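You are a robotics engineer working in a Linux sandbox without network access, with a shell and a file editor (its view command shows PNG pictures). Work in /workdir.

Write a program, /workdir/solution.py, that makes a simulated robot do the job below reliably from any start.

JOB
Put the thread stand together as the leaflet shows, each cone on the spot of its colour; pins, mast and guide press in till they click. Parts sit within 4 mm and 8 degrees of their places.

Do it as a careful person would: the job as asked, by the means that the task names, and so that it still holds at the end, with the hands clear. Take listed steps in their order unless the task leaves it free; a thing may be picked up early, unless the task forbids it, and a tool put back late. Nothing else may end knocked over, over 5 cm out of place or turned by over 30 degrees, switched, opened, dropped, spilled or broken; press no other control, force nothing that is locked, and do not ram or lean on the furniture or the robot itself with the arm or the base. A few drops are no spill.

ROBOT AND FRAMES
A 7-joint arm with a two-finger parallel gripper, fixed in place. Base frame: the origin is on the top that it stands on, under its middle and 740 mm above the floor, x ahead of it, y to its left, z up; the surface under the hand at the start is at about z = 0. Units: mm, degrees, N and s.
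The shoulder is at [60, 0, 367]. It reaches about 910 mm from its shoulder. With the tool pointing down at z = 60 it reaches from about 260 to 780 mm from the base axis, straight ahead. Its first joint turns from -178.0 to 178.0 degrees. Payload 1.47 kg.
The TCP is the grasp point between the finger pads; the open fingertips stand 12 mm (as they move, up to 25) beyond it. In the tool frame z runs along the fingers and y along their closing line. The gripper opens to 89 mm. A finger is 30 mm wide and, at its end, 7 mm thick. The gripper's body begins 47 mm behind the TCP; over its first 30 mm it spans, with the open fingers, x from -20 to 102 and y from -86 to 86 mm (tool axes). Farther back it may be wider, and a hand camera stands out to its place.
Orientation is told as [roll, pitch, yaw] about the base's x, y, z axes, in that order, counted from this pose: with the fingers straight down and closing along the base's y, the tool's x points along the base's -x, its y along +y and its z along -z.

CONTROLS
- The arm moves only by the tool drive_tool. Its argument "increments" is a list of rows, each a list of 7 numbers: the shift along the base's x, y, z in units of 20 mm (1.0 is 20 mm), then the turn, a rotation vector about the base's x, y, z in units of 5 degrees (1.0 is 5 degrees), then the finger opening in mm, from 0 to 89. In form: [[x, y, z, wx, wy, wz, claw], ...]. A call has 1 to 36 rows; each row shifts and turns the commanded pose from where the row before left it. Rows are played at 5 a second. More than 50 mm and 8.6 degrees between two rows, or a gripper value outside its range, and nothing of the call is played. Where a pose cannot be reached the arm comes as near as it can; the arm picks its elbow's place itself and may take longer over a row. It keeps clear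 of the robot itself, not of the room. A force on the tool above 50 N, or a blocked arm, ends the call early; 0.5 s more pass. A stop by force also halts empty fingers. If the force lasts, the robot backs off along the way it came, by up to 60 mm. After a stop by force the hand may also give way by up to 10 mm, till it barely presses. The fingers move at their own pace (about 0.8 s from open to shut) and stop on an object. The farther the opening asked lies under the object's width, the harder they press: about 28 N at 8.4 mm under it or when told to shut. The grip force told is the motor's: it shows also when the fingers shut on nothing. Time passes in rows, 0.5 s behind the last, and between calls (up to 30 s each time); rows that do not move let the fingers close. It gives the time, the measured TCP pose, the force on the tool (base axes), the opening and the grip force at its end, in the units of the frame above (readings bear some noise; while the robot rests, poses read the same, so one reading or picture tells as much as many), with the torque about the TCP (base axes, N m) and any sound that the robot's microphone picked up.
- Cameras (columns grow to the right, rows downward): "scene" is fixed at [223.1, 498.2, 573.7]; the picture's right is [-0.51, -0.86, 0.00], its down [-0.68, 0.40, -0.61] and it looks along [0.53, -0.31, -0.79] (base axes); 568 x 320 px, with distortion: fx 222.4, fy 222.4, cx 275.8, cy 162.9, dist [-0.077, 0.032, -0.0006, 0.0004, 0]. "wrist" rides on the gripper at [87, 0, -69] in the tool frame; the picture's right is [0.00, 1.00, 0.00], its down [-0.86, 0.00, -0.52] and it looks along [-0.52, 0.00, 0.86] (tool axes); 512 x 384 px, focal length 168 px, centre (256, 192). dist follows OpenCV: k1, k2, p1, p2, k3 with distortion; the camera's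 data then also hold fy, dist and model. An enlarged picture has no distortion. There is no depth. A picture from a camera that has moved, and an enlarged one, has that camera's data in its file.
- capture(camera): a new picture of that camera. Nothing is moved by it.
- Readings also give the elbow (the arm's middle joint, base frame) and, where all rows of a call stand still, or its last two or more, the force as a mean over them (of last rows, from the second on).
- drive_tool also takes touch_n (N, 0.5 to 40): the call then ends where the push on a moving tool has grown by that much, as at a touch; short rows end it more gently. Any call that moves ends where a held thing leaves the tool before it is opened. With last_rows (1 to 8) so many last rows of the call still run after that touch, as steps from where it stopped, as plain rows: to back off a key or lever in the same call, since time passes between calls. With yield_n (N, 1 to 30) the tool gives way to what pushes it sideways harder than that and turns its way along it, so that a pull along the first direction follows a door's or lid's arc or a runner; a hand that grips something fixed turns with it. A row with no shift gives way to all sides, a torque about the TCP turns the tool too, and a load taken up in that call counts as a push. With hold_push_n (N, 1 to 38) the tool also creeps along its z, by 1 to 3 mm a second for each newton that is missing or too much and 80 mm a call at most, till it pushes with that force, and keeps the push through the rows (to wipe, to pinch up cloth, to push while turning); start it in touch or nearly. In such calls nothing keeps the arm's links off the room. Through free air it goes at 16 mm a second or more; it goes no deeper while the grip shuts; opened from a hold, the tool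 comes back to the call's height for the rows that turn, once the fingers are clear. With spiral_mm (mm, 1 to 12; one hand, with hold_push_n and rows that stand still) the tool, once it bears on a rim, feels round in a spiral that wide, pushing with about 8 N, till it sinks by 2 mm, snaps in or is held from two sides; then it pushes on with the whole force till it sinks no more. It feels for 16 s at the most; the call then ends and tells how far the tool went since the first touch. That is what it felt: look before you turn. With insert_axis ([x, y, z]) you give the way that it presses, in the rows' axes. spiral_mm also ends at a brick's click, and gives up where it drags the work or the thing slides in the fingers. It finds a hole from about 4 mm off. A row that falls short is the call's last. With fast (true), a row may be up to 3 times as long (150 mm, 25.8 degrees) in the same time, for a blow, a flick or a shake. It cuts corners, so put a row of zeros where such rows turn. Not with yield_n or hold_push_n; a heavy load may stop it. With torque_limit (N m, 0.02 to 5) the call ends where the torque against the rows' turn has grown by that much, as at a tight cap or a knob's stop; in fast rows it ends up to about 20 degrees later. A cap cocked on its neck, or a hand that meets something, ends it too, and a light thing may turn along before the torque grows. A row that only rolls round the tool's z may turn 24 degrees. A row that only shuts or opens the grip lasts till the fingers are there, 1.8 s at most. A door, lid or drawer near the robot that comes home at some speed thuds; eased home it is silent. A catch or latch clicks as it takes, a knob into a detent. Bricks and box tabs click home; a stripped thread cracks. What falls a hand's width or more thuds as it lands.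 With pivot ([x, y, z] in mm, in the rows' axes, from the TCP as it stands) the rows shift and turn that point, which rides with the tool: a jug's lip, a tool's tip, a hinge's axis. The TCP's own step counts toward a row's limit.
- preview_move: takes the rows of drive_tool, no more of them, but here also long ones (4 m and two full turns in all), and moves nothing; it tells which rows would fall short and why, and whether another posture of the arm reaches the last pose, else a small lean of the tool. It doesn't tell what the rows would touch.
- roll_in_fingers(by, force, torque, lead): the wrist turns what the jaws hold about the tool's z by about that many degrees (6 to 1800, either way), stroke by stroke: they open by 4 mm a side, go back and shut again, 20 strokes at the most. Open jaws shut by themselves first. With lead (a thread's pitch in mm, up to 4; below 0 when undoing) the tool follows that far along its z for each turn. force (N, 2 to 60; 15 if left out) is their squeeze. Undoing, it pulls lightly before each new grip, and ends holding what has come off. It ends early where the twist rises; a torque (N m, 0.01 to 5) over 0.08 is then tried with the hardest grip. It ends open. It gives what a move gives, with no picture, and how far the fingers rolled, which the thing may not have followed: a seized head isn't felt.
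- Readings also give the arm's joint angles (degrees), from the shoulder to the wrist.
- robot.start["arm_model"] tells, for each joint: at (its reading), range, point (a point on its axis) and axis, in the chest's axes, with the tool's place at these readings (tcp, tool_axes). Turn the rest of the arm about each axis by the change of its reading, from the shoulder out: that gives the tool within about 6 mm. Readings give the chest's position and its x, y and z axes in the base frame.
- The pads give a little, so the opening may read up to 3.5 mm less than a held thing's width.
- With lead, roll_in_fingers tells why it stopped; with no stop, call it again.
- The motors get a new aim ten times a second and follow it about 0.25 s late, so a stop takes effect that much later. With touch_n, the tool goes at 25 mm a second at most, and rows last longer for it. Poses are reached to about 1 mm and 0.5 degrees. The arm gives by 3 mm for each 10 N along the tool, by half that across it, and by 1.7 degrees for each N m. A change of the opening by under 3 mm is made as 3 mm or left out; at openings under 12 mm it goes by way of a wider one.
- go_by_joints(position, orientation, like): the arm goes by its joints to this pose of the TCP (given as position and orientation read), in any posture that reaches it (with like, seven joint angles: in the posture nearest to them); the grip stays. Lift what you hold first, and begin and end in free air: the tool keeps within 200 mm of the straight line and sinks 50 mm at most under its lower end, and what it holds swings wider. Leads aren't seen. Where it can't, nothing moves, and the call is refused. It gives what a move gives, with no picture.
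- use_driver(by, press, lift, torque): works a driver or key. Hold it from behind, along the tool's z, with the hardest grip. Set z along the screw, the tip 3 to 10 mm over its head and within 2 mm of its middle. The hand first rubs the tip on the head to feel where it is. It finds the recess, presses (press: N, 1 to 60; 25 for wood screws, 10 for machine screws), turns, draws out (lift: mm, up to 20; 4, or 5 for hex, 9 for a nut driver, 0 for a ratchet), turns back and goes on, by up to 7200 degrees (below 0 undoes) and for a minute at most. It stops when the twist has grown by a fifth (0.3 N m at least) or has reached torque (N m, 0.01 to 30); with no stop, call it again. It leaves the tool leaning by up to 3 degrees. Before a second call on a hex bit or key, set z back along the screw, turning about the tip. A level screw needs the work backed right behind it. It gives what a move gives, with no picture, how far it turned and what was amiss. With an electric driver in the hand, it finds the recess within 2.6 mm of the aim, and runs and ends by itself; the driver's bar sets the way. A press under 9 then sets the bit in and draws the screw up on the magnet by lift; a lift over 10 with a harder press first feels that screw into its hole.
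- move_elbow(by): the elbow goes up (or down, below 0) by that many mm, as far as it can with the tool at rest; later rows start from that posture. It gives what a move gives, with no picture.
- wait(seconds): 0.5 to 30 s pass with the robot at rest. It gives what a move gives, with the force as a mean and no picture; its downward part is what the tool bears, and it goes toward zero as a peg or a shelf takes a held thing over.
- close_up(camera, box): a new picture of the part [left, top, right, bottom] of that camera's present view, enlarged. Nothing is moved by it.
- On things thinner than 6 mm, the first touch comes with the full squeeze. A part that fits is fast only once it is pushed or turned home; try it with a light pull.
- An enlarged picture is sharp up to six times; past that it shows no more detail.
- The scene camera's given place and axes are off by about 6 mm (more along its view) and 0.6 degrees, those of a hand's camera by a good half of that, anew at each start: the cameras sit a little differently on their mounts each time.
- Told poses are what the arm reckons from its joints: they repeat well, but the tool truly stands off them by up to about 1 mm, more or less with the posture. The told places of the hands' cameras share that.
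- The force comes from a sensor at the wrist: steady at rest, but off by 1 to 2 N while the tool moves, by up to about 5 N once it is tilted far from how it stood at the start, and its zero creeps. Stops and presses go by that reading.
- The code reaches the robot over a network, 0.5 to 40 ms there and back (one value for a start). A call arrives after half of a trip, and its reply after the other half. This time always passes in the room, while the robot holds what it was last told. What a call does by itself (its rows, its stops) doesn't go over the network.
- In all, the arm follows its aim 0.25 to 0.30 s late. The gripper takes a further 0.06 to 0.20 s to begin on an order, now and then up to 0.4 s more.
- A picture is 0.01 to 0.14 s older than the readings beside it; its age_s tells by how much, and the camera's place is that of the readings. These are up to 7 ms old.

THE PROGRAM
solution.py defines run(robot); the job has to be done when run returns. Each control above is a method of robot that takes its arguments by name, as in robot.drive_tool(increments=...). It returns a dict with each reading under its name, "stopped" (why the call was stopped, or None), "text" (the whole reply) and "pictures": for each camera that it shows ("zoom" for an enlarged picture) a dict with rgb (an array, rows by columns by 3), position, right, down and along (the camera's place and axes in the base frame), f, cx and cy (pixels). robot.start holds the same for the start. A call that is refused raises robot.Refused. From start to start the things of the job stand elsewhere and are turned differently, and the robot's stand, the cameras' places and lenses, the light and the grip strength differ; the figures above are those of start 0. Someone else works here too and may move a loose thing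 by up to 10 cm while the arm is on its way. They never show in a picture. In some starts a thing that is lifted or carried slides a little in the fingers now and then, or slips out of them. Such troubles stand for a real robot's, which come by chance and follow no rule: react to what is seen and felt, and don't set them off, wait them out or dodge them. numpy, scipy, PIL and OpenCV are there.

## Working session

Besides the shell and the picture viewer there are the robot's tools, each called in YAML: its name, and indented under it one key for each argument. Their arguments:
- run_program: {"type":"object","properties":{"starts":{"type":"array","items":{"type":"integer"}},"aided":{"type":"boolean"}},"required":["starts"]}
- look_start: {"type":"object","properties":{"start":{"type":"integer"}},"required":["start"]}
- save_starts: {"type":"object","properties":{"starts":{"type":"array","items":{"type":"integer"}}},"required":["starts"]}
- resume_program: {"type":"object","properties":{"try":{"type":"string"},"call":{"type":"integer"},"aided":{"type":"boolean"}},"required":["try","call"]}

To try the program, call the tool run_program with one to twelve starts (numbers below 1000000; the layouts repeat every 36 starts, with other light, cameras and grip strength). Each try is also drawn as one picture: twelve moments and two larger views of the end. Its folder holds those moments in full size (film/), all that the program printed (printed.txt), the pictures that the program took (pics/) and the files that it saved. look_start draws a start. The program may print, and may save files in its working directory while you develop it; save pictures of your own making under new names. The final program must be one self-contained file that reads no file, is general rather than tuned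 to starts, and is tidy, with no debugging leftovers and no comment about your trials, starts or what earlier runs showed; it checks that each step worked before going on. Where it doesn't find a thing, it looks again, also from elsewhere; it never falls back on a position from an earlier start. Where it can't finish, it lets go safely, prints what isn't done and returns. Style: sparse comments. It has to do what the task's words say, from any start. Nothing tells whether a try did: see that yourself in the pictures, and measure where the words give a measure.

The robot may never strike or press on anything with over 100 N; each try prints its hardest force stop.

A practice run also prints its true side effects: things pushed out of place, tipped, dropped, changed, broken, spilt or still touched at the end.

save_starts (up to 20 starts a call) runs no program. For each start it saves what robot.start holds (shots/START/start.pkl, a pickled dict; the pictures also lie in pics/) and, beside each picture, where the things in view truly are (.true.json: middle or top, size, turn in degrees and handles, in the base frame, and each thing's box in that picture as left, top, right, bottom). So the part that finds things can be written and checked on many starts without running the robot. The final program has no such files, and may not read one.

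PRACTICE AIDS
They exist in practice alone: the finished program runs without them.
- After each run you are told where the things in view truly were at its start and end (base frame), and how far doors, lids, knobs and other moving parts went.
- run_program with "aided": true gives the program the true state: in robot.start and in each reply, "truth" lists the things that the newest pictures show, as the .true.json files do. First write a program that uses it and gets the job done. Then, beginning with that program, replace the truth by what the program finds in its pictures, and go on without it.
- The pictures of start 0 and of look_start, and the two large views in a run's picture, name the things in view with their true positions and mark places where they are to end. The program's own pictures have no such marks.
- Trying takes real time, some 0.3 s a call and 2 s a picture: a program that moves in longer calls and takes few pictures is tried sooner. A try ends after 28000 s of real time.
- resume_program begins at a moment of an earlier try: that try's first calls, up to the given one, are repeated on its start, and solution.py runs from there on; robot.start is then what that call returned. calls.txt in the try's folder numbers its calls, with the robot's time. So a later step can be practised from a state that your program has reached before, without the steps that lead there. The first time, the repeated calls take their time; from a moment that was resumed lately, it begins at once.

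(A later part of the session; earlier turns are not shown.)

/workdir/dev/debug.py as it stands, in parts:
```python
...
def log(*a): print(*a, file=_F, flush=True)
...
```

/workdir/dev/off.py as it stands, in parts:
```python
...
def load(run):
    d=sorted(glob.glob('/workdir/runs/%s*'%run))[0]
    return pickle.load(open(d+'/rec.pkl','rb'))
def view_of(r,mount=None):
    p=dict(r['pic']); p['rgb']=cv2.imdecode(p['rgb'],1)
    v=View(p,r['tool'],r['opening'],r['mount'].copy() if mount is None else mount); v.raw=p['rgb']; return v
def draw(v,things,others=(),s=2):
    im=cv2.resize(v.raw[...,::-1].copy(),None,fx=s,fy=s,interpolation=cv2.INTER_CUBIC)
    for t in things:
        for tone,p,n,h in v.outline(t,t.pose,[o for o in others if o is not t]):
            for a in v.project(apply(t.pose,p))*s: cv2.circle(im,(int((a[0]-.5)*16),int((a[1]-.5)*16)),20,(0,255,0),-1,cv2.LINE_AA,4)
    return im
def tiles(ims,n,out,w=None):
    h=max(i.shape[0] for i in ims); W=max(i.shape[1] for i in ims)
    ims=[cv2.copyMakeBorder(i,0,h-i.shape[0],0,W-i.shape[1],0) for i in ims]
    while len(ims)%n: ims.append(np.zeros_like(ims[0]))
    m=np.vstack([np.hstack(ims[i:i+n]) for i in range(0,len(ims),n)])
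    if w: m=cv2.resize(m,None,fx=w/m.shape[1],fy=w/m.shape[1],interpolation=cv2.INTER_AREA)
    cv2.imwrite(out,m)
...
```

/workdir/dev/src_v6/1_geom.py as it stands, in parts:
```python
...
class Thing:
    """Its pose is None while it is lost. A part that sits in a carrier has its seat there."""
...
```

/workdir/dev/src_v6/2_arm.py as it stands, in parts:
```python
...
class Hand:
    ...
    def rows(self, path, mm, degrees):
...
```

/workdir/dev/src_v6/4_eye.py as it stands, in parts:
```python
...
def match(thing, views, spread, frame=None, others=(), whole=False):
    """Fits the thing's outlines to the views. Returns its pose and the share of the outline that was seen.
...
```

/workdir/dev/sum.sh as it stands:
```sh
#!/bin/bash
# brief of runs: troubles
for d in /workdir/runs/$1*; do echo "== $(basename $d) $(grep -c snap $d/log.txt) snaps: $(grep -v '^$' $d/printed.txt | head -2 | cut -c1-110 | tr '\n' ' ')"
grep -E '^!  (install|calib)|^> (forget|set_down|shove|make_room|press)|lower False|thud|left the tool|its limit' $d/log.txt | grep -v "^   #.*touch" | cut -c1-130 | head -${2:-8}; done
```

run_program:
  starts: [130,131,132,133,134,135]

```text
start 130: the program ran to its end; ended at 590 s after 595 calls; force stops 0; side effects: none; picture: runs/033_start130/film.png
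truly, at the start (base frame, mm): thread stand base middle [230.0, -266.0, 11.0], turned 74.0 degrees; cone holder middle [266.0, -68.0, 23.0], turned -142.0 degrees; red thread cone middle [498.0, -532.0, 50.0], turned 126.0 degrees; cone holder middle [384.0, 175.0, 23.0], turned 80.0 degrees; blue thread cone middle [392.0, -246.0, 50.0], turned -118.0 degrees; spool pin middle [378.0, 44.0, 57.0], turned -83.0 degrees; spool pin middle [385.0, -16.0, 57.0], turned -83.0 degrees; stand mast middle [393.0, -75.0, 111.0], turned -83.0 degrees; thread guide middle [328.0, -495.0, 11.0], turned 118.0 degrees
truly, at the end (base frame, mm): thread stand base middle [230.0, -266.0, 11.0], turned 74.0 degrees; cone holder middle [213.0, -328.0, 44.0], turned 172.0 degrees; red thread cone middle [213.0, -328.0, 76.0], turned 133.0 degrees; cone holder middle [248.0, -204.0, 44.0], turned 0.0 degrees; blue thread cone middle [248.0, -204.0, 76.0], turned -126.0 degrees; spool pin middle [213.0, -327.0, 56.0], turned -160.0 degrees; stand mast middle [230.0, -266.0, 110.0], turned -106.0 degrees; thread guide middle [230.0, -266.0, 206.0], turned 74.0 degrees; leaflet middle [591.0, -242.0, 133.0], turned -87.0 degrees; parts board middle [385.0, -16.0, 11.0], turned -83.0 degrees
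The thread stand is together.

start 131: the program ran to its end; ended at 598 s after 606 calls; force stops 0; side effects: none; picture: runs/033_start131/film.png
truly, at the start (base frame, mm): thread stand base middle [382.0, 11.0, 11.0], turned -49.0 degrees; cone holder middle [230.0, -88.0, 23.0], turned 43.0 degrees; red thread cone middle [500.0, -287.0, 50.0], turned 130.0 degrees; cone holder middle [190.0, 83.0, 23.0], turned -56.0 degrees; blue thread cone middle [595.0, -150.0, 50.0], turned 165.0 degrees; spool pin middle [195.0, 302.0, 57.0], turned -41.0 degrees; spool pin middle [240.0, 262.0, 57.0], turned -41.0 degrees; stand mast middle [285.0, 223.0, 111.0], turned -41.0 degrees; thread guide middle [364.0, -195.0, 11.0], turned 95.0 degrees; leaflet middle [564.0, 168.0, 133.0], turned -44.0 degrees
truly, at the end (base frame, mm): thread stand base middle [382.0, 11.0, 11.0], turned -49.0 degrees; cone holder middle [340.0, 59.0, 44.0], turned 99.0 degrees; red thread cone middle [340.0, 59.0, 76.0], turned 179.0 degrees; cone holder middle [423.0, -38.0, 44.0], turned -91.0 degrees; blue thread cone middle [423.0, -38.0, 76.0], turned 179.0 degrees; spool pin middle [423.0, -38.0, 56.0], turned -101.0 degrees; stand mast middle [382.0, 11.0, 110.0], turned -49.0 degrees; thread guide middle [382.0, 11.0, 206.0], turned 131.0 degrees; leaflet middle [564.0, 168.0, 133.0], turned -44.0 degrees
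The thread stand is together.

start 132: the program ran to its end; ended at 1683 s after 1837 calls; force stops 0; side effects: none; picture: runs/033_start132/film.png
truly, at the start (base frame, mm): thread stand base middle [49.0, -250.0, 11.0], turned 2.0 degrees; cone holder middle [266.0, 51.0, 23.0], turned -91.0 degrees; red thread cone middle [325.0, -438.0, 50.0], turned 73.0 degrees; cone holder middle [194.0, -64.0, 23.0], turned 1.0 degrees; blue thread cone middle [190.0, -362.0, 50.0], turned 66.0 degrees; spool pin middle [323.0, -30.0, 57.0], turned -91.0 degrees; spool pin middle [322.0, -90.0, 57.0], turned -91.0 degrees; stand mast middle [322.0, -150.0, 111.0], turned -91.0 degrees; thread guide middle [134.0, -500.0, 11.0], turned -106.0 degrees; leaflet middle [494.0, -233.0, 133.0], turned -95.0 degrees; parts board middle [322.0, -90.0, 11.0], turned -91.0 degrees
truly, at the end (base frame, mm): thread stand base middle [49.0, -248.0, 11.0], turned 3.0 degrees; cone holder middle [-15.0, -250.0, 44.0], turned 94.0 degrees; red thread cone middle [-15.0, -252.0, 76.0], turned -3.0 degrees; cone holder middle [114.0, -244.0, 44.0], turned -29.0 degrees; blue thread cone middle [113.0, -245.0, 76.0], turned 57.0 degrees; spool pin middle [-15.0, -250.0, 56.0], turned 147.0 degrees; stand mast middle [49.0, -248.0, 110.0], turned -177.0 degrees; thread guide middle [49.0, -248.0, 206.0], turned -177.0 degrees
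The thread stand is together.

start 133: the program ran to its end; ended at 595 s after 605 calls; force stops 0; side effects: none; picture: runs/033_start133/film.png
truly, at the start (base frame, mm): thread stand base middle [387.0, 28.0, 11.0], turned 45.0 degrees; cone holder middle [170.0, 131.0, 23.0], turned 124.0 degrees; red thread cone middle [564.0, 20.0, 50.0], turned -78.0 degrees; cone holder middle [265.0, 103.0, 23.0], turned 25.0 degrees; blue thread cone middle [497.0, -301.0, 50.0], turned -140.0 degrees; spool pin middle [254.0, 278.0, 57.0], turned -28.0 degrees; spool pin middle [307.0, 249.0, 57.0], turned -28.0 degrees; stand mast middle [360.0, 221.0, 111.0], turned -28.0 degrees; thread guide middle [299.0, -175.0, 11.0], turned -92.0 degrees
truly, at the end (base frame, mm): thread stand base middle [387.0, 28.0, 11.0], turned 45.0 degrees; cone holder middle [433.0, 73.0, 44.0], turned 113.0 degrees; red thread cone middle [342.0, -17.0, 76.0], turned -85.0 degrees; cone holder middle [342.0, -18.0, 44.0], turned -61.0 degrees; blue thread cone middle [433.0, 73.0, 76.0], turned -94.0 degrees; spool pin middle [432.0, 73.0, 56.0], turned -67.0 degrees; stand mast middle [387.0, 28.0, 110.0], turned -135.0 degrees; thread guide middle [387.0, 28.0, 206.0], turned 45.0 degrees; leaflet middle [569.0, 241.0, 133.0], turned -46.0 degrees; parts board middle [307.0, 249.0, 11.0], turned -28.0 degrees
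The thread stand is together.

start 134: the program ran to its end; ended at 612 s after 618 calls; force stops 0; side effects: none; picture: runs/033_start134/film.png
truly, at the start (base frame, mm): thread stand base middle [355.0, -233.0, 11.0], turned -165.0 degrees; cone holder middle [613.0, -102.0, 23.0], turned -60.0 degrees; red thread cone middle [528.0, -351.0, 50.0], turned -44.0 degrees; cone holder middle [471.0, -3.0, 23.0], turned -110.0 degrees; blue thread cone middle [746.0, -193.0, 50.0], turned 0.0 degrees; spool pin middle [296.0, 202.0, 57.0], turned -40.0 degrees; spool pin middle [342.0, 164.0, 57.0], turned -40.0 degrees; stand mast middle [388.0, 125.0, 111.0], turned -40.0 degrees; thread guide middle [591.0, -271.0, 11.0], turned 120.0 degrees; leaflet middle [644.0, 93.0, 133.0], turned -44.0 degrees; parts board middle [342.0, 164.0, 11.0], turned -40.0 degrees
truly, at the end (base frame, mm): thread stand base middle [355.0, -233.0, 11.0], turned -165.0 degrees; cone holder middle [293.0, -249.0, 44.0], turned -93.0 degrees; red thread cone middle [417.0, -217.0, 76.0], turned -37.0 degrees; cone holder middle [417.0, -217.0, 44.0], turned -133.0 degrees; blue thread cone middle [293.0, -249.0, 76.0], turned -23.0 degrees; spool pin middle [417.0, -217.0, 56.0], turned -105.0 degrees; stand mast middle [355.0, -233.0, 110.0], turned -165.0 degrees; thread guide middle [355.0, -233.0, 206.0], turned -165.0 degrees
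The thread stand is together.

start 135: the program ran to its end; ended at 665 s after 679 calls; force stops 0; side effects: none; picture: runs/033_start135/film.png
truly, at the start (base frame, mm): thread stand base middle [468.0, -147.0, 11.0], turned -79.0 degrees; cone holder middle [292.0, 208.0, 23.0], turned 36.0 degrees; red thread cone middle [414.0, -411.0, 50.0], turned -57.0 degrees; cone holder middle [287.0, -10.0, 23.0], turned 90.0 degrees; blue thread cone middle [317.0, -303.0, 50.0], turned -131.0 degrees; spool pin middle [306.0, 112.0, 57.0], turned -46.0 degrees; spool pin middle [348.0, 69.0, 57.0], turned -46.0 degrees; stand mast middle [390.0, 26.0, 111.0], turned -46.0 degrees; thread guide middle [655.0, -396.0, 11.0], turned 113.0 degrees; leaflet middle [593.0, 65.0, 133.0], turned -48.0 degrees; parts board middle [348.0, 69.0, 11.0], turned -46.0 degrees
truly, at the end (base frame, mm): thread stand base middle [468.0, -147.0, 11.0], turned -79.0 degrees; cone holder middle [480.0, -211.0, 44.0], turned -61.0 degrees; red thread cone middle [457.0, -84.0, 76.0], turned -55.0 degrees; cone holder middle [457.0, -84.0, 44.0], turned 116.0 degrees; blue thread cone middle [481.0, -210.0, 76.0], turned -106.0 degrees; spool pin middle [481.0, -210.0, 56.0], turned -87.0 degrees; stand mast middle [468.0, -147.0, 110.0], turned -79.0 degrees; thread guide middle [468.0, -147.0, 206.0], turned 101.0 degrees; leaflet middle [593.0, 65.0, 133.0], turned -48.0 degrees; parts board middle [348.0, 69.0, 11.0], turned -46.0 degrees
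The thread stand is together.
```

```bash
cd /workdir; dev/sum.sh 033 6; echo; grep -E '^!  |^> (forget|set_down|shove|press|take|put|survey)|^< (put|plan|lower)|thud|left the tool' runs/033_start132/log.txt | cut -c1-110 | uniq -c | head -90
```

```text
== 033_start130 4 snaps: The thread stand is together. 
== 033_start131 4 snaps: The thread stand is together. 
== 033_start132 4 snaps: The thread stand is together. 
< lower False
< lower False
< lower False
< lower False
< lower False
< lower False
== 033_start133 4 snaps: The thread stand is together. 
== 033_start134 4 snaps: The thread stand is together. 
== 033_start135 4 snaps: The thread stand is together. 
!  install Lost guide
> forget guide call 571

      1 > survey 340 380 90 call 3
      1 > take pin call 87
      1 < plan 57 110 -10 6.0 True
      1 > put call 110
      1 < lower True
      1 < put True
      1 > take pin call 158
      1 < plan 57 130 -10 6.0 True
      1 > put call 183
      1 < put False
      1 > put call 193
      9 < lower False
      1 < put False
      1 > set_down call 357
      1 !  set_down NoWay there is no place to set it down
      1 !  install NoWay there is no place to set it down
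      1 > put call 361
      9 < lower False
      1 < put False
      1 > put call 526
      9 < lower False
      1 < put False
      1 > set_down call 756
      1 !  set_down NoWay there is no place to set it down
      1 !  install NoWay there is no place to set it down
      1 > put call 760
      1 < lower False
      1 !  put Lost pin
      1 !  install Lost pin
      1 > forget pin call 811
      1 > survey 340 380 90 call 811
      1    #813 drive 8 [113.0, -248.5, 108.9] F [0.2, -0.5, -1.3] w 0.0 22.3 stopped in row 1: the held thing left th
      1 !  survey Setback the arm did not get through
      1 > survey 340 380 90 call 813
      1 > take pin call 851
      1 < plan 60 350 -120 28.8 True
      1 > set_down call 868
      1 > forget pin call 877
      1 !  install Setback the spool pin does not go on
      1 > survey 340 380 90 call 877
      1 > take pin call 913
      1 < plan 60 0 -70 26.0 True
      1 > put call 933
      1 < lower True
      1 < put True
      1 > press pin call 1020
      1 > take mast call 1051
      1 < plan 165 90 0 6.0 True
      1 > put call 1076
      1 < lower False
      1 < lower True
      1 < put True
      1 > take holder call 1128
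      1 < plan 29.0 250 -30 17.0 True
      1 > put call 1154
      8 < lower False
      1 < lower True
      1 < put True
      1 > take holder call 1556
      1 < plan 29.0 0 -30 17.0 True
      1 > put call 1579
      1 < lower True
      1 < put True
      1 > take red call 1645
      1 < plan 68 180 -10 14.0 True
      1 > put call 1668
      1 < lower True
      1 < put True
      1 > take blue call 1705
      1 < plan 68 310 -10 14.0 True
      1 > put call 1728
      1 < lower True
      1 < put True
      1 > take guide call 1766
      1 < plan 12 180 0 16.0 True
      1 > put call 1786
      1 < lower True
      1 < put True
```

View /workdir/runs/033_start132/film.png

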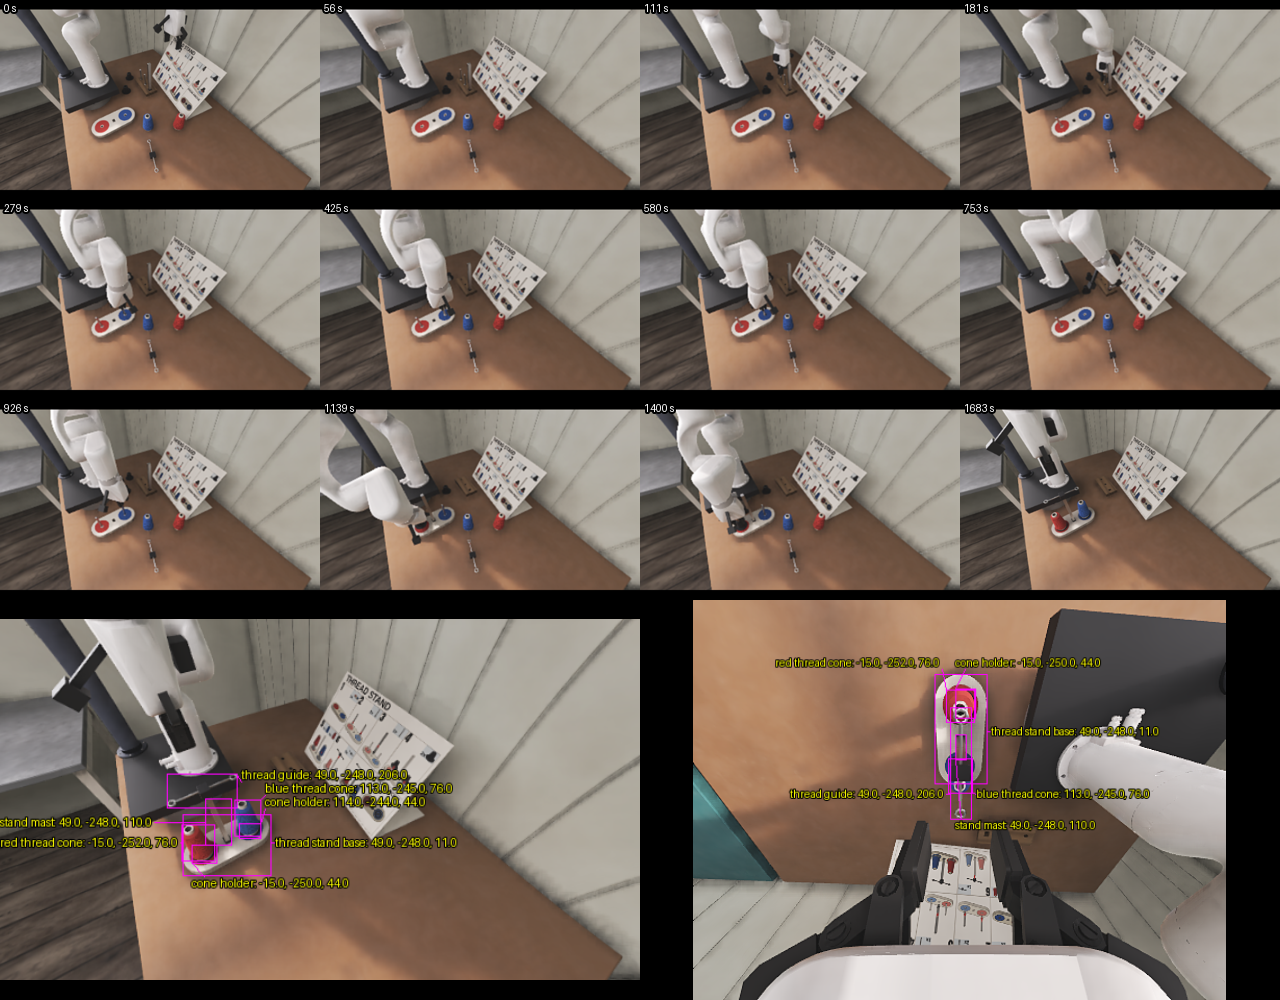

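```bash
cd /workdir; awk '/^> take pin call 158/{p=1} p{print} /#232 /{if(p)exit}' runs/033_start132/log.txt | cut -c1-170 | head -120
```

```text
> take pin call 158
   #159 drive 2 [-17.4, -262.3, 135.8] F [0.3, -0.2, -1.3] w 29.7 0.1 
> plan pin call 159
< plan 57 130 -10 6.0 True
   #162 drive 4 [-17.6, -262.6, 256.0] F [0.3, 0.5, -1.3] w 29.7 0.1 
   #163 drive 20 [331.2, -82.2, 256.1] F [-0.2, -0.1, 0.2] w 29.7 0.1 
 aud v49 n1 base seen 0.86 at [49.6, -249.6, 21.2] tilt 0 moved [0.3, -0.1, 0.0] [0.0, 0.0, 0.3]
 aud v49 n1 red seen 0.59 at [323.7, -438.6, 50.0] tilt 0 moved [-0.4, -0.3, 0.0] [0.0, 0.0, -0.0]
 aud v49 n1 holder seen 0.86 at [265.7, 50.6, 22.5] tilt 0 moved [-0.1, 0.2, 0.0] [0.0, 0.0, -0.0]
 aud v49 n1 holder seen 0.81 at [193.6, -64.1, 22.5] tilt 0 moved [-0.0, -0.3, 0.0] [0.0, 0.0, 0.0]
   #166 drive 4 [331.4, -81.7, 136.0] F [-0.1, 0.2, 0.2] w 29.7 0.1 
 fit v50 n1 pin seen 0.75 at [322.0, -90.2, 56.5] tilt 0 moved [0.3, -0.2, 0.0] [0.0, 0.0, 0.0]
   #169 drive 7 [327.2, -86.0, 103.7] F [0.1, 0.4, 0.5] w 29.7 0.2 
 fit v51 n1 pin seen 0.64 at [321.5, -90.3, 56.5] tilt 0 moved [-0.5, -0.1, 0.0] [0.0, 0.0, 0.0]
   #172 drive 7 [322.3, -90.4, 71.7] F [-0.2, 0.0, 0.3] w 29.7 0.0 
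   #173 drive [0.0, 0.8, 0.2] [323.0, -89.5, 71.8] F [-0.1, 0.3, 0.4] w 29.7 0.1 
   #174 drive [-0.7, -0.1, 0.1] [322.1, -88.8, 71.7] F [-0.1, 0.2, 0.3] w 29.7 0.1 
   #175 drive [0.2, -0.8, 0.2] [321.5, -89.8, 71.9] F [0.0, 0.0, 0.6] w 29.7 0.1 
   #176 drive 2 [322.1, -90.5, 71.9] F [-0.1, -0.4, 0.4] w 9.9 28.0 
   #177 drive 4 [321.5, -90.2, 92.2] F [0.1, 0.4, -0.1] w 9.9 27.8 
   #179 drive 7 [321.2, -89.9, 333.6] F [-0.3, -0.4, -0.3] w 9.9 27.5 
   #180 drive 17 [113.9, -248.4, 334.9] F [0.3, -0.1, -1.3] w 9.9 27.6 
 aud v52 n1 base seen 0.95 at [49.7, -249.5, 21.2] tilt 0 moved [0.4, -0.0, 0.0] [0.0, 0.0, -0.0]
 aud v52 n1 blue seen 0.88 at [189.7, -361.7, 50.0] tilt 0 moved [0.3, 0.1, 0.0] [0.0, 0.0, 0.0]
 aud v52 n1 holder seen 0.78 at [193.7, -62.9, 22.5] tilt 0 moved [0.1, 0.9, 0.0] [0.0, 0.0, -0.0]
   #183 drive 6 [114.0, -248.3, 123.9] F [0.0, 0.1, -1.3] w 9.9 28.0 
> put call 183
 fit v53 n1 base seen 1.00 at [49.0, -249.4, 21.2] tilt 0 moved [-0.3, 0.1, 0.0] [0.0, 0.0, -0.0]
 fit v54 n1 pin seen 0.58 at [113.7, -247.2, 109.2] tilt 0 moved [-0.1, -0.0, 0.8] [-0.0, 0.0, 0.0]
 fit v54 n1 pin seen 0.23 at [113.6, -246.7, 97.8] tilt 1 moved [-0.3, 0.9, 4.4] [0.6, 0.2, -0.0]
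 fit v54 n1 pin seen 0.37 at [113.8, -248.1, 60.9] tilt 1 moved [0.3, -2.0, -17.5] [-1.2, -0.2, 0.0]
 fit v54 n1 pin seen 0.51 at [113.4, -246.4, 105.8] tilt 5 moved [-1.1, 4.4, -3.2] [4.5, 1.0, -0.0]
 fit v54 n1 pin seen 0.63 at [113.8, -247.9, 111.9] tilt 4 moved [0.7, -3.7, 3.6] [-3.7, -0.8, 0.0]
   #188 drive 9 [113.3, -247.9, 104.9] F [0.7, -0.7, -6.1] w 9.9 28.0 stopped in row 7: the force on the tool changed by as much as was aske
   #189 drive 4 [113.6, -248.4, 127.5] F [0.5, 0.0, -1.0] w 9.9 28.2 
< put False
   #191 drive [-0.4, 0.2, -4.2] [112.9, -248.2, 122.9] F [0.1, -0.3, -1.3] w 9.9 27.8 
 aud v55 n1 base seen 0.99 at [49.0, -249.4, 21.2] tilt 0 moved [0.0, 0.0, 0.0] [0.0, 0.0, 0.1]
 aud v55 n1 holder seen 0.74 at [265.7, 51.0, 22.5] tilt 0 moved [-0.2, 0.7, 0.0] [0.0, 0.0, -0.0]
 aud v55 n1 holder seen 0.85 at [193.7, -63.0, 22.5] tilt 0 moved [0.1, 0.8, 0.0] [0.0, 0.0, 0.0]
> put call 193
 fit v56 n1 base seen 0.98 at [49.0, -249.4, 21.2] tilt 0 moved [-0.0, -0.0, 0.0] [0.0, 0.0, 0.1]
 fit v57 n1 pin seen 0.64 at [112.6, -247.9, 85.5] tilt 1 moved [0.2, -1.0, -21.9] [-0.7, -0.1, -0.0]
 fit v57 n1 pin seen 0.70 at [112.6, -248.1, 85.5] tilt 1 moved [0.1, -1.2, -6.8] [-0.8, -0.1, -0.0]
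 fit v57 n1 pin seen 0.70 at [112.6, -248.2, 85.6] tilt 1 moved [0.0, -1.3, 8.2] [-0.8, -0.1, -0.0]
   #198 drive 3 [113.3, -247.6, 113.5] F [0.0, -0.3, -1.4] w 9.9 27.7 
 fit v58 n1 base seen 1.00 at [49.1, -249.5, 21.2] tilt 0 moved [0.2, -0.1, 0.0] [0.0, 0.0, -0.0]
 fit v59 n1 pin seen 0.66 at [113.0, -246.5, 76.2] tilt 0 moved [0.0, -0.8, -22.1] [-0.9, -0.2, 0.0]
 fit v59 n1 pin seen 0.66 at [113.0, -246.7, 76.3] tilt 0 moved [0.1, -1.2, -7.0] [-0.9, -0.1, 0.0]
 fit v59 n1 pin seen 0.66 at [113.0, -246.8, 76.3] tilt 0 moved [0.1, -1.5, 8.0] [-0.8, -0.1, 0.0]
   #203 drive [-0.0, -0.3, -2.6] [113.3, -247.6, 111.5] F [0.7, -0.2, -1.2] w 9.9 27.5 
   #204 drive [0.2, -0.4, -1.4] [113.3, -248.2, 110.2] F [0.5, -0.2, -1.4] w 9.9 27.6 
> lower pin 8.7 call 204
> push 11.125855476820707 9 call 204
   #206 drive [0.0, 0.0, -1.4] [113.4, -248.3, 108.5] F [0.2, -0.3, -1.1] w 9.9 27.7 
   #207 drive [-0.1, 0.1, -1.4] [113.4, -248.5, 107.7] F [0.8, -0.8, -0.2] w 9.9 28.2 
   #208 drive [-0.1, 0.2, -1.4] [113.6, -248.6, 106.5] F [0.2, 0.4, 3.0] w 9.9 27.3 
   #209 drive [-0.2, 0.9, -0.4] [113.5, -248.1, 106.5] F [0.8, -1.3, 1.8] w 9.9 27.3 
   #210 drive [0.2, -0.4, -0.4] [113.5, -248.1, 106.5] F [0.8, -1.3, 1.6] w 9.9 28.4 
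   #211 drive [0.3, -0.5, -0.4] [113.6, -248.5, 106.0] F [0.2, 0.0, 4.1] w 9.9 27.8 
   #212 drive [-0.1, 0.3, -0.8] [113.8, -248.4, 105.9] F [-1.1, -0.3, 5.4] w 9.9 27.6 
   #213 drive [-0.3, 0.0, -0.4] [113.4, -248.6, 105.4] F [1.2, 0.5, 6.7] w 9.9 27.0 
   #214 drive [0.1, 0.1, -0.4] [113.4, -248.6, 105.4] F [1.0, 0.3, 6.8] w 9.9 27.7 
   #215 drive [0.0, 0.0, -0.6] [113.9, -248.8, 105.2] F [-0.9, 0.0, 7.9] w 9.9 28.0 
   #216 drive [0.7, -1.3, 2.6] [113.7, -248.8, 105.4] F [-0.1, -0.7, 0.3] w 9.9 27.7 
< push 5.0
< lower False
   #217 drive 2 [113.5, -247.9, 109.8] F [0.3, -0.2, -1.2] w 9.9 28.0 
 fit v60 n1 pin seen 0.61 at [113.4, -246.6, 72.5] tilt 1 moved [0.1, 0.1, -21.9] [-0.1, -0.0, -0.0]
 fit v60 n1 pin seen 0.63 at [113.4, -246.5, 72.4] tilt 1 moved [0.1, -0.1, -7.0] [-0.1, -0.0, -0.0]
 fit v60 n1 pin seen 0.66 at [113.6, -247.4, 72.4] tilt 1 moved [0.5, -2.1, 8.0] [-1.3, -0.3, -0.0]
   #220 drive [0.1, -2.0, 0.3] [114.3, -249.8, 109.6] F [0.0, 0.0, -1.3] w 9.9 28.1 
   #221 drive [-0.8, -0.5, 0.4] [113.6, -250.6, 110.5] F [-0.4, -0.4, -1.1] w 9.9 28.0 
> lower pin 8.7 call 221
> push 11.497042303864848 9 call 221
   #223 drive [0.0, 0.0, -1.4] [113.5, -250.6, 109.1] F [-0.1, -0.2, -1.2] w 9.9 27.5 
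   #224 drive [0.1, 0.1, -1.4] [113.5, -250.3, 108.0] F [0.1, 0.1, -1.3] w 9.9 27.7 
   #225 drive [0.1, -0.1, -1.4] [113.5, -250.4, 107.1] F [-0.2, 0.6, 1.4] w 9.9 27.9 
   #226 drive [-0.1, 0.9, -0.4] [113.2, -250.3, 107.0] F [1.0, 0.6, 1.7] w 9.9 27.8 
   #227 drive [0.7, 0.5, -0.4] [113.6, -250.2, 106.9] F [-0.6, 0.1, 1.8] w 9.9 27.9 
   #228 drive [-0.3, -0.1, -1.4] [114.0, -250.1, 105.8] F [-0.1, 0.6, 5.1] w 9.9 28.4 
   #229 drive [0.0, 0.9, -0.4] [114.0, -250.0, 105.8] F [0.1, 0.4, 4.5] w 9.9 27.3 
   #230 drive [0.0, -0.1, -0.8] [114.0, -250.1, 105.5] F [0.1, 0.8, 6.8] w 9.9 28.0 
   #231 drive [0.2, 0.9, -0.4] [114.2, -249.9, 105.4] F [-1.1, -0.3, 7.0] w 9.9 28.3 
   #232 drive [-0.1, -0.1, -0.6] [114.2, -249.8, 105.4] F [-0.8, -0.2, 7.1] w 9.9 27.8 
```

```bash
cd /workdir; cat dev/debug.py; cat dev/off.py; cat dev/shw.py; cat dev/tr.sh
```

```text
# ======== development aids (not part of the final program)
import pickle as _pk, traceback as _tb
_F = open('log.txt', 'w')
_REC = []
_KIND = {'thread stand base': 'base', 'cone holder': 'holder', 'red thread cone': 'red', 'blue thread cone': 'blue', 'spool pin': 'pin', 'stand mast': 'mast', 'thread guide': 'guide', 'leaflet': 'leaflet', 'parts board': 'board'}
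def log(*a): print(*a, file=_F, flush=True)
def _r(v, n=1): return np.round(np.asarray(v, float), n).tolist()
class _Spy:
    def __init__(s, robot): s._r = robot; s.start = robot.start; s.Refused = robot.Refused; s.truth = robot.start.get('truth', []); s.n = 0; s.last = None
    def __getattr__(s, name):
        def call(**k):
            s.n += 1
            r = getattr(s._r, name)(**k)
            if 'truth' in r: s.truth = r['truth']
            if name == 'close_up': s.last = r['pictures']['zoom']
            x = [l for l in r['text'].split('\n') if l.startswith(('heard', 'out of', 'would fall', 'stopped'))]
            if 'position' in r and name != 'wait':
                log('   #%d' % s.n, name[:5], len(k.get('increments', [])) if len(k.get('increments', [])) != 1 else _r(np.array(k['increments'][0][:3]) * 20), r['position'], 'F', r['ft_force'], 'w', r['width'], r['grasp_force'], ' '.join(l[:70] for l in x))
            elif x: log('   #%d' % s.n, name[:5], ' '.join(l[:170] for l in x))
            return r
        return call
def _true(job, thing):
    c = [t for t in job.robot.truth if _KIND.get(t['name']) == thing.kind]
    return min(c, key=lambda t: np.linalg.norm(np.array(t['centre']) - thing.middle)) if c and thing.pose is not None else None
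_pic0 = Job.picture
def _picture(self, *box):
    v = _pic0(self, *box)
    p = dict(self.robot.last); p['rgb'] = cv2.imencode('.png', p['rgb'])[1]
    v.index = len(_REC)
    _REC.append(dict(n=self.robot.n, pic=p, tool=v.tool, opening=v.opening, mount=self.mount.copy(), truth=self.robot.truth, things=[(t.kind, None if t.pose is None else t.pose.copy()) for t in self.things], calls=[]))
    return v
Job.picture = _picture
_match0 = match
def match(thing, views, spread, frame=None, others=(), whole=False):
    pose, seen = _match0(thing, views, spread, frame, others, whole)
    if views and _JOB:
        _REC[views[-1].index]['calls'].append(dict(kind=thing.kind, start=thing.pose.copy(), spread=spread, frame=frame, pose=pose, seen=seen, views=[v.index for v in views], others=[(t.kind, t.pose.copy()) for t in others]))
        got = Thing(thing.kind, pose); t = _true(_JOB[0], got); mv, sp = step_between(thing.pose, pose)
        log(' fit' if tuple(spread) != (2, 2, 0, 0, 0, 2) else ' aud', 'v%d' % views[-1].index, 'n%d' % len(views), thing.kind, 'seen %.2f' % seen, 'at', _r(got.middle), 'tilt %.0f' % np.degrees(np.arccos(np.clip(pose[2, 2], -1, 1))), 'moved', _r(mv), _r(sp), *(('err', _r(got.middle - t['centre']), 'tilt', t['tilt'], 'dyaw', _r((bearing(pose[:3, 0]) - t['yaw'] + 90) % 180 - 90) if thing.kind not in ROUND else '') if t else ()))
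    return pose, seen
_JOB = []
def _trace(name):
    f = getattr(Job, name)
    def g(self, *a, **k):
        log('>', name, *[x.kind if isinstance(x, Thing) else x for x in a if not isinstance(x, (np.ndarray, list))], 'call', self.robot.n)
        try: r = f(self, *a, **k)
        except (Setback, Unfinished) as e:
            log('! ', name, type(e).__name__, *[x.kind if isinstance(x, Thing) else x for x in e.args]); raise
        if name in ('push', 'lower', 'put', 'calibrate_roughly'): log('<', name, r)
        if name == 'plan' and r: log('< plan', r.height, r.spin, r.lean, _r(r.reach), r.firm)
        return r
    setattr(Job, name, g)
for _n in ('install', 'plan', 'take', 'put', 'push', 'lower', 'press', 'release', 'calibrate_roughly', 'calibrate_closely', 'survey', 'identify', 'examine', 'set_down', 'inspect', 'forget', 'shove', 'feel_held'):
    if hasattr(Job, _n): _trace(_n)
def run(robot):
    job = Job(_Spy(robot)); _JOB.append(job)
    try: job.run()
    except Exception: log(_tb.format_exc()); print(_tb.format_exc()[-600:])
    log('mount', _r(job.mount[:3, 3], 2), _r(Rotation.from_matrix(job.mount[:3, :3]).as_rotvec(degrees=True), 2))
    _pk.dump(_REC, open('rec.pkl', 'wb'))
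import os,sys,glob,pickle,numpy as np,cv2
for f in sorted(glob.glob('/workdir/dev/src/*.py')): exec(compile(open(f).read(),f,'exec'))
KIND = {'thread stand base': 'base', 'cone holder': 'holder', 'red thread cone': 'red', 'blue thread cone': 'blue', 'spool pin': 'pin', 'stand mast': 'mast', 'thread guide': 'guide', 'leaflet': 'leaflet', 'parts board': 'board'}
def load(run):
    d=sorted(glob.glob('/workdir/runs/%s*'%run))[0]
    return pickle.load(open(d+'/rec.pkl','rb'))
def view_of(r,mount=None):
    p=dict(r['pic']); p['rgb']=cv2.imdecode(p['rgb'],1)
    v=View(p,r['tool'],r['opening'],r['mount'].copy() if mount is None else mount); v.raw=p['rgb']; return v
def draw(v,things,others=(),s=2):
    im=cv2.resize(v.raw[...,::-1].copy(),None,fx=s,fy=s,interpolation=cv2.INTER_CUBIC)
    for t in things:
        for tone,p,n,h in v.outline(t,t.pose,[o for o in others if o is not t]):
            for a in v.project(apply(t.pose,p))*s: cv2.circle(im,(int((a[0]-.5)*16),int((a[1]-.5)*16)),20,(0,255,0),-1,cv2.LINE_AA,4)
    return im
def tiles(ims,n,out,w=None):
    h=max(i.shape[0] for i in ims); W=max(i.shape[1] for i in ims)
    ims=[cv2.copyMakeBorder(i,0,h-i.shape[0],0,W-i.shape[1],0) for i in ims]
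    while len(ims)%n: ims.append(np.zeros_like(ims[0]))
    m=np.vstack([np.hstack(ims[i:i+n]) for i in range(0,len(ims),n)])
    if w: m=cv2.resize(m,None,fx=w/m.shape[1],fy=w/m.shape[1],interpolation=cv2.INTER_AREA)
    cv2.imwrite(out,m)
def R(v,n=1): return np.round(np.asarray(v,float),n).tolist()
exec(open('/workdir/dev/off.py').read())
# shw.py run:vid ... : recorded views with the start pose of their first fit
ims=[]
for a in sys.argv[1:]:
    run,ids=a.split(':'); rec=load(run)
    for i in map(int,ids.split(',')):
        v=view_of(rec[i]); c=rec[i]['calls']
        ims.append(draw(v,[Thing(c[0]['kind'],c[0]['pose'])] if c else [],[Thing(*o) for o in c[0]['others']] if c else (),1))
tiles(ims,min(4,len(ims)),'/workdir/dev/a.png',min(1600,520*len(ims)))
#!/bin/bash
# tr.sh run from to : compact force trace
awk -v a="$2" -v b="$3" '/^   #/{n=substr($1,2)+0; on=(n>=a&&n<=b); if(on){s=($0~/stopped/)?"!":""; if($0~/snap/)s=s"SNAP"; if($0~/thud/)s=s"THUD"; gsub(/[\[\],]/,""); printf "%s,%s,%s:%s,%s,%s%s  ",$4,$5,$6,$8,$9,$10,s; if(++k%4==0)print ""}; next} on{ if(k%4)print ""; k=0; print substr($0,1,140)}' /workdir/runs/$1*/log.txt; echo
```

```bash
cd /workdir; export OMP_NUM_THREADS=1 OPENBLAS_NUM_THREADS=1; cat > dev/t40.py <<'E'
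exec(open('/workdir/dev/off.py').read())
run=sys.argv[1]; rec=load(run); ims=[]
for i in map(int,sys.argv[2].split(',')):
    v=view_of(rec[i]); c=rec[i]['calls']
    b=max(c,key=lambda k:k['seen']) if c else None
    im=draw(v,[Thing(b['kind'],b['pose'])] if b else [],[Thing(*o) for o in b['others']] if b else (),1)
    raw=v.raw[...,::-1].copy(); cv2.putText(raw,str(i),(5,20),0,0.7,(0,255,255),2)
    ims+= [raw,im] if len(sys.argv)>3 else [im]
tiles(ims,min(4,len(ims)),'/workdir/dev/a.png',min(1700,520*len(ims)))
E
python3 dev/t40.py 033_start132 54,57,59,60 raw
```

```text
(no output)
```

View /workdir/dev/a.png

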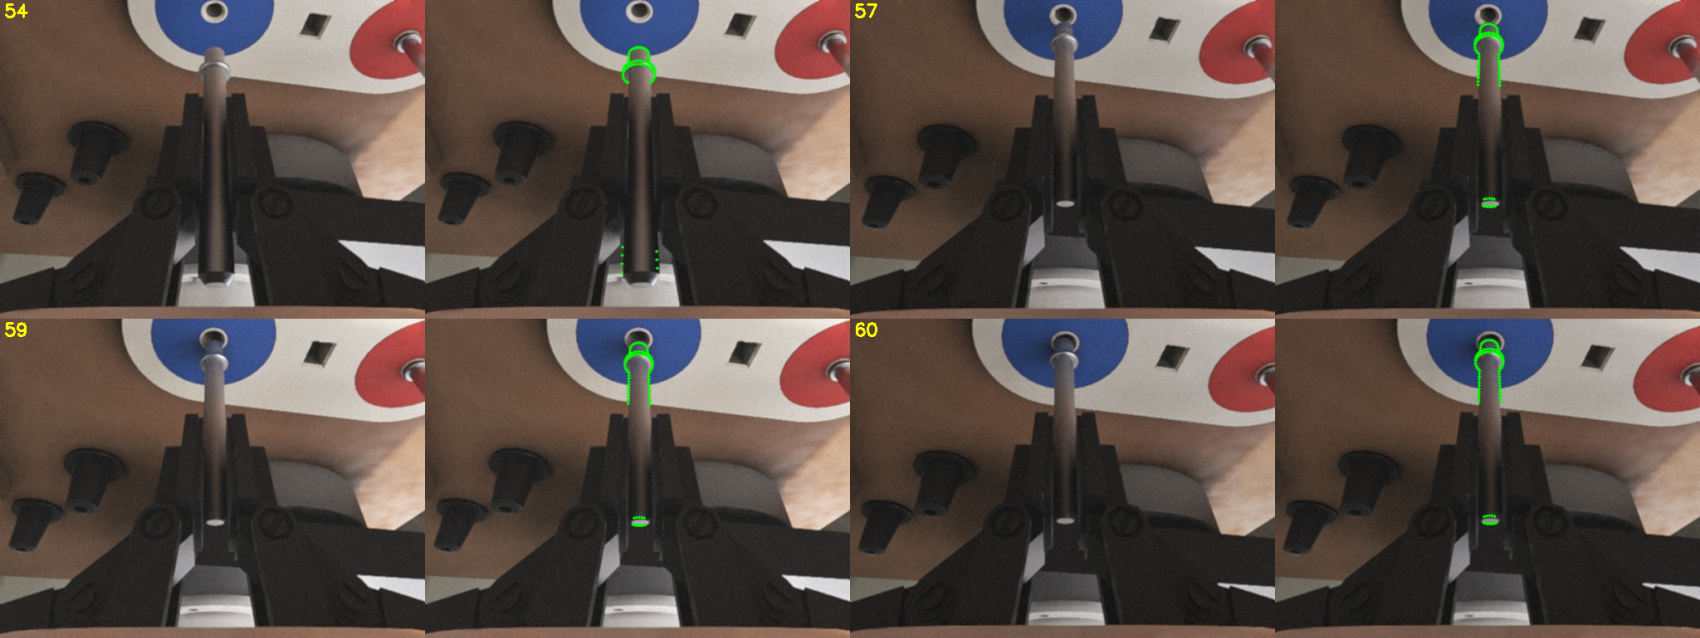

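```bash
cd /workdir; cat > dev/t41.py <<'E'
import re,sys
L=open('/workdir/runs/%s/log.txt'%sys.argv[1]).read().split('\n'); a,b=int(sys.argv[2]),int(sys.argv[3])
on=False; rows=[]; fit=None
for l in L:
    if l.startswith('> lower'):
        n=int(l.split()[-1]); on=a<=n<=b; rows=[]
    m=re.match(r'   #(\d+) drive .*?\[([-\d., ]+)\] F \[([-\d., ]+)\]',l)
    if m and on:
        p=[float(x) for x in m.group(2).split('[')[-1].split(',')]; f=[float(x) for x in m.group(3).split(',')]; rows.append((p,f))
    if l.startswith('< lower') and on:
        t=[r for r in rows if r[1][2]>0.3]; e=max(rows,key=lambda r:r[1][2])
        print(n,'from',rows[0][0][:2],'touch',t[0][0] if t else None,'max',e[0],e[1],len(rows),l[8:]); on=False
E
python3 dev/t41.py 033_start132 100 1600 | cut -c1-140
```

```text
120 from [-15.2, -252.8] touch [-15.1, -253.0, 80.9] max [-14.9, -252.3, 75.2] [0.4, 1.4, 16.7] 30 True
204 from [113.4, -248.3] touch [113.6, -248.6, 106.5] max [113.9, -248.8, 105.2] [-0.9, 0.0, 7.9] 11 False
221 from [113.5, -250.6] touch [113.5, -250.4, 107.1] max [114.2, -250.5, 101.5] [-0.4, 1.9, 24.5] 28 False
259 from [113.0, -247.0] touch [113.0, -246.7, 107.9] max [113.4, -247.5, 105.0] [-0.2, 0.1, 8.8] 11 False
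277 from [115.1, -248.1] touch [115.5, -248.5, 108.3] max [113.7, -247.9, 105.1] [0.6, 0.3, 8.1] 12 False
294 from [111.9, -248.1] touch [112.7, -248.2, 107.1] max [113.9, -247.7, 104.9] [-1.7, 0.7, 8.6] 12 False
311 from [114.1, -252.1] touch [114.1, -252.1, 109.4] max [114.0, -252.1, 109.4] [0.3, 0.9, 7.7] 5 False
322 from [112.4, -244.3] touch [112.4, -244.3, 109.7] max [112.3, -244.2, 109.7] [-0.3, 1.3, 10.7] 5 False
334 from [114.7, -255.3] touch [114.7, -255.3, 109.6] max [114.8, -255.3, 109.5] [-0.2, 1.3, 10.4] 5 False
345 from [111.8, -243.0] touch [111.8, -243.0, 109.8] max [111.8, -243.0, 109.8] [-0.3, 1.0, 10.3] 7 False
371 from [112.8, -247.1] touch [112.8, -247.9, 106.6] max [112.8, -248.3, 104.9] [1.5, 0.5, 7.7] 11 False
389 from [113.3, -249.5] touch [113.0, -249.7, 106.5] max [113.0, -251.0, 100.5] [0.7, 1.9, 24.3] 33 False
430 from [113.2, -245.9] touch [113.2, -246.4, 108.0] max [112.8, -247.0, 104.5] [0.6, -0.5, 8.3] 12 False
447 from [115.4, -247.4] touch [115.2, -247.6, 107.7] max [113.9, -247.7, 104.4] [-0.2, 0.0, 7.6] 11 False
463 from [111.3, -247.9] touch [111.6, -247.9, 107.3] max [113.1, -247.6, 104.5] [-0.5, 0.8, 7.4] 10 False
478 from [113.1, -251.2] touch [113.3, -251.2, 107.5] max [113.4, -250.7, 106.7] [0.1, 3.4, 7.3] 4 False
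487 from [112.6, -243.9] touch [112.6, -243.9, 109.4] max [112.7, -243.8, 109.4] [-0.7, 0.8, 10.8] 5 False
499 from [113.9, -254.0] touch [113.9, -254.0, 109.1] max [113.8, -253.5, 109.1] [0.6, 0.4, 9.2] 6 False
512 from [112.6, -240.8] touch [112.6, -240.8, 109.4] max [113.1, -241.0, 109.4] [-2.3, 0.8, 13.1] 5 False
538 from [113.0, -247.3] touch [113.3, -248.5, 107.4] max [114.4, -250.2, 100.9] [-1.8, 2.7, 25.3] 30 False
576 from [113.5, -249.3] touch [113.5, -249.7, 105.8] max [113.7, -249.4, 100.9] [-0.2, 2.6, 25.5] 32 False
618 from [113.0, -246.4] touch [113.0, -246.4, 107.6] max [113.2, -247.0, 102.1] [0.4, 2.2, 24.3] 29 False
655 from [115.3, -246.8] touch [115.2, -247.1, 106.9] max [114.6, -248.9, 100.3] [-2.5, 3.5, 24.6] 27 False
692 from [111.2, -247.7] touch [111.2, -247.7, 107.5] max [113.2, -247.3, 104.0] [0.3, 0.0, 7.5] 11 False
710 from [114.2, -251.2] touch [114.2, -251.2, 108.3] max [114.5, -251.5, 108.3] [-0.9, 1.2, 8.0] 4 False
721 from [112.4, -243.1] touch [112.4, -243.1, 108.6] max [112.6, -242.6, 108.7] [-1.2, 0.1, 13.6] 7 False
735 from [114.9, -254.1] touch [114.9, -254.1, 108.0] max [114.6, -254.6, 108.4] [0.1, 1.6, 8.2] 3 False
744 from [112.3, -242.4] touch [112.3, -242.4, 108.5] max [112.0, -242.1, 108.5] [-0.7, -0.1, 9.1] 7 False
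773 from [113.5, -246.9] touch [113.4, -246.8, 105.9] max [115.0, -248.4, 100.1] [-2.8, 2.7, 24.3] 30 False
989 from [105.3, -266.7] touch [104.8, -267.3, 85.8] max [105.7, -268.1, 72.2] [-0.4, 6.7, 23.1] 27 True
1087 from [49.8, -247.1] touch [50.1, -247.9, 191.8] max [50.2, -247.7, 191.8] [0.0, 0.5, 8.7] 8 False
1102 from [51.2, -249.7] touch [50.6, -251.2, 180.2] max [49.4, -250.2, 178.9] [-1.2, 8.6, 14.4] 18 True
1165 from [-16.5, -259.8] touch [-16.7, -261.8, 73.5] max [-16.8, -262.7, 73.3] [0.5, -2.3, 8.7] 24 False
1200 from [-15.7, -261.4] touch [-16.0, -262.2, 73.4] max [-16.4, -262.8, 73.0] [-1.2, -2.6, 9.3] 19 False
1228 from [-15.4, -256.2] touch [-15.5, -256.7, 132.5] max [-15.8, -260.0, 74.7] [-0.3, -2.8, 11.4] 46 False
1286 from [-14.2, -260.1] touch [-13.5, -261.4, 146.8] max [-16.5, -263.0, 73.3] [-0.8, 2.0, 12.2] 44 False
1343 from [-18.0, -257.5] touch [-18.1, -258.2, 140.9] max [-18.1, -257.8, 140.4] [0.8, 0.8, 7.3] 45 False
1399 from [-16.1, -260.0] touch [-16.4, -261.0, 158.8] max [-16.4, -261.0, 158.4] [0.3, -0.2, 8.1] 6 False
1412 from [-15.2, -253.1] touch [-16.5, -254.0, 83.2] max [-16.5, -254.6, 77.8] [0.9, -2.6, 5.2] 30 False
1451 from [-16.6, -263.5] touch [-16.5, -263.9, 159.0] max [-16.4, -267.1, 155.3] [0.0, -0.3, 8.0] 12 False
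1470 from [-14.4, -247.0] touch [-14.4, -247.0, 161.7] max [-15.4, -250.5, 78.1] [0.5, -1.5, 4.7] 71 True
1589 from [120.2, -248.8] touch [120.9, -248.7, 139.5] max [120.4, -249.0, 66.3] [-1.9, 1.8, 12.8] 45 True
```

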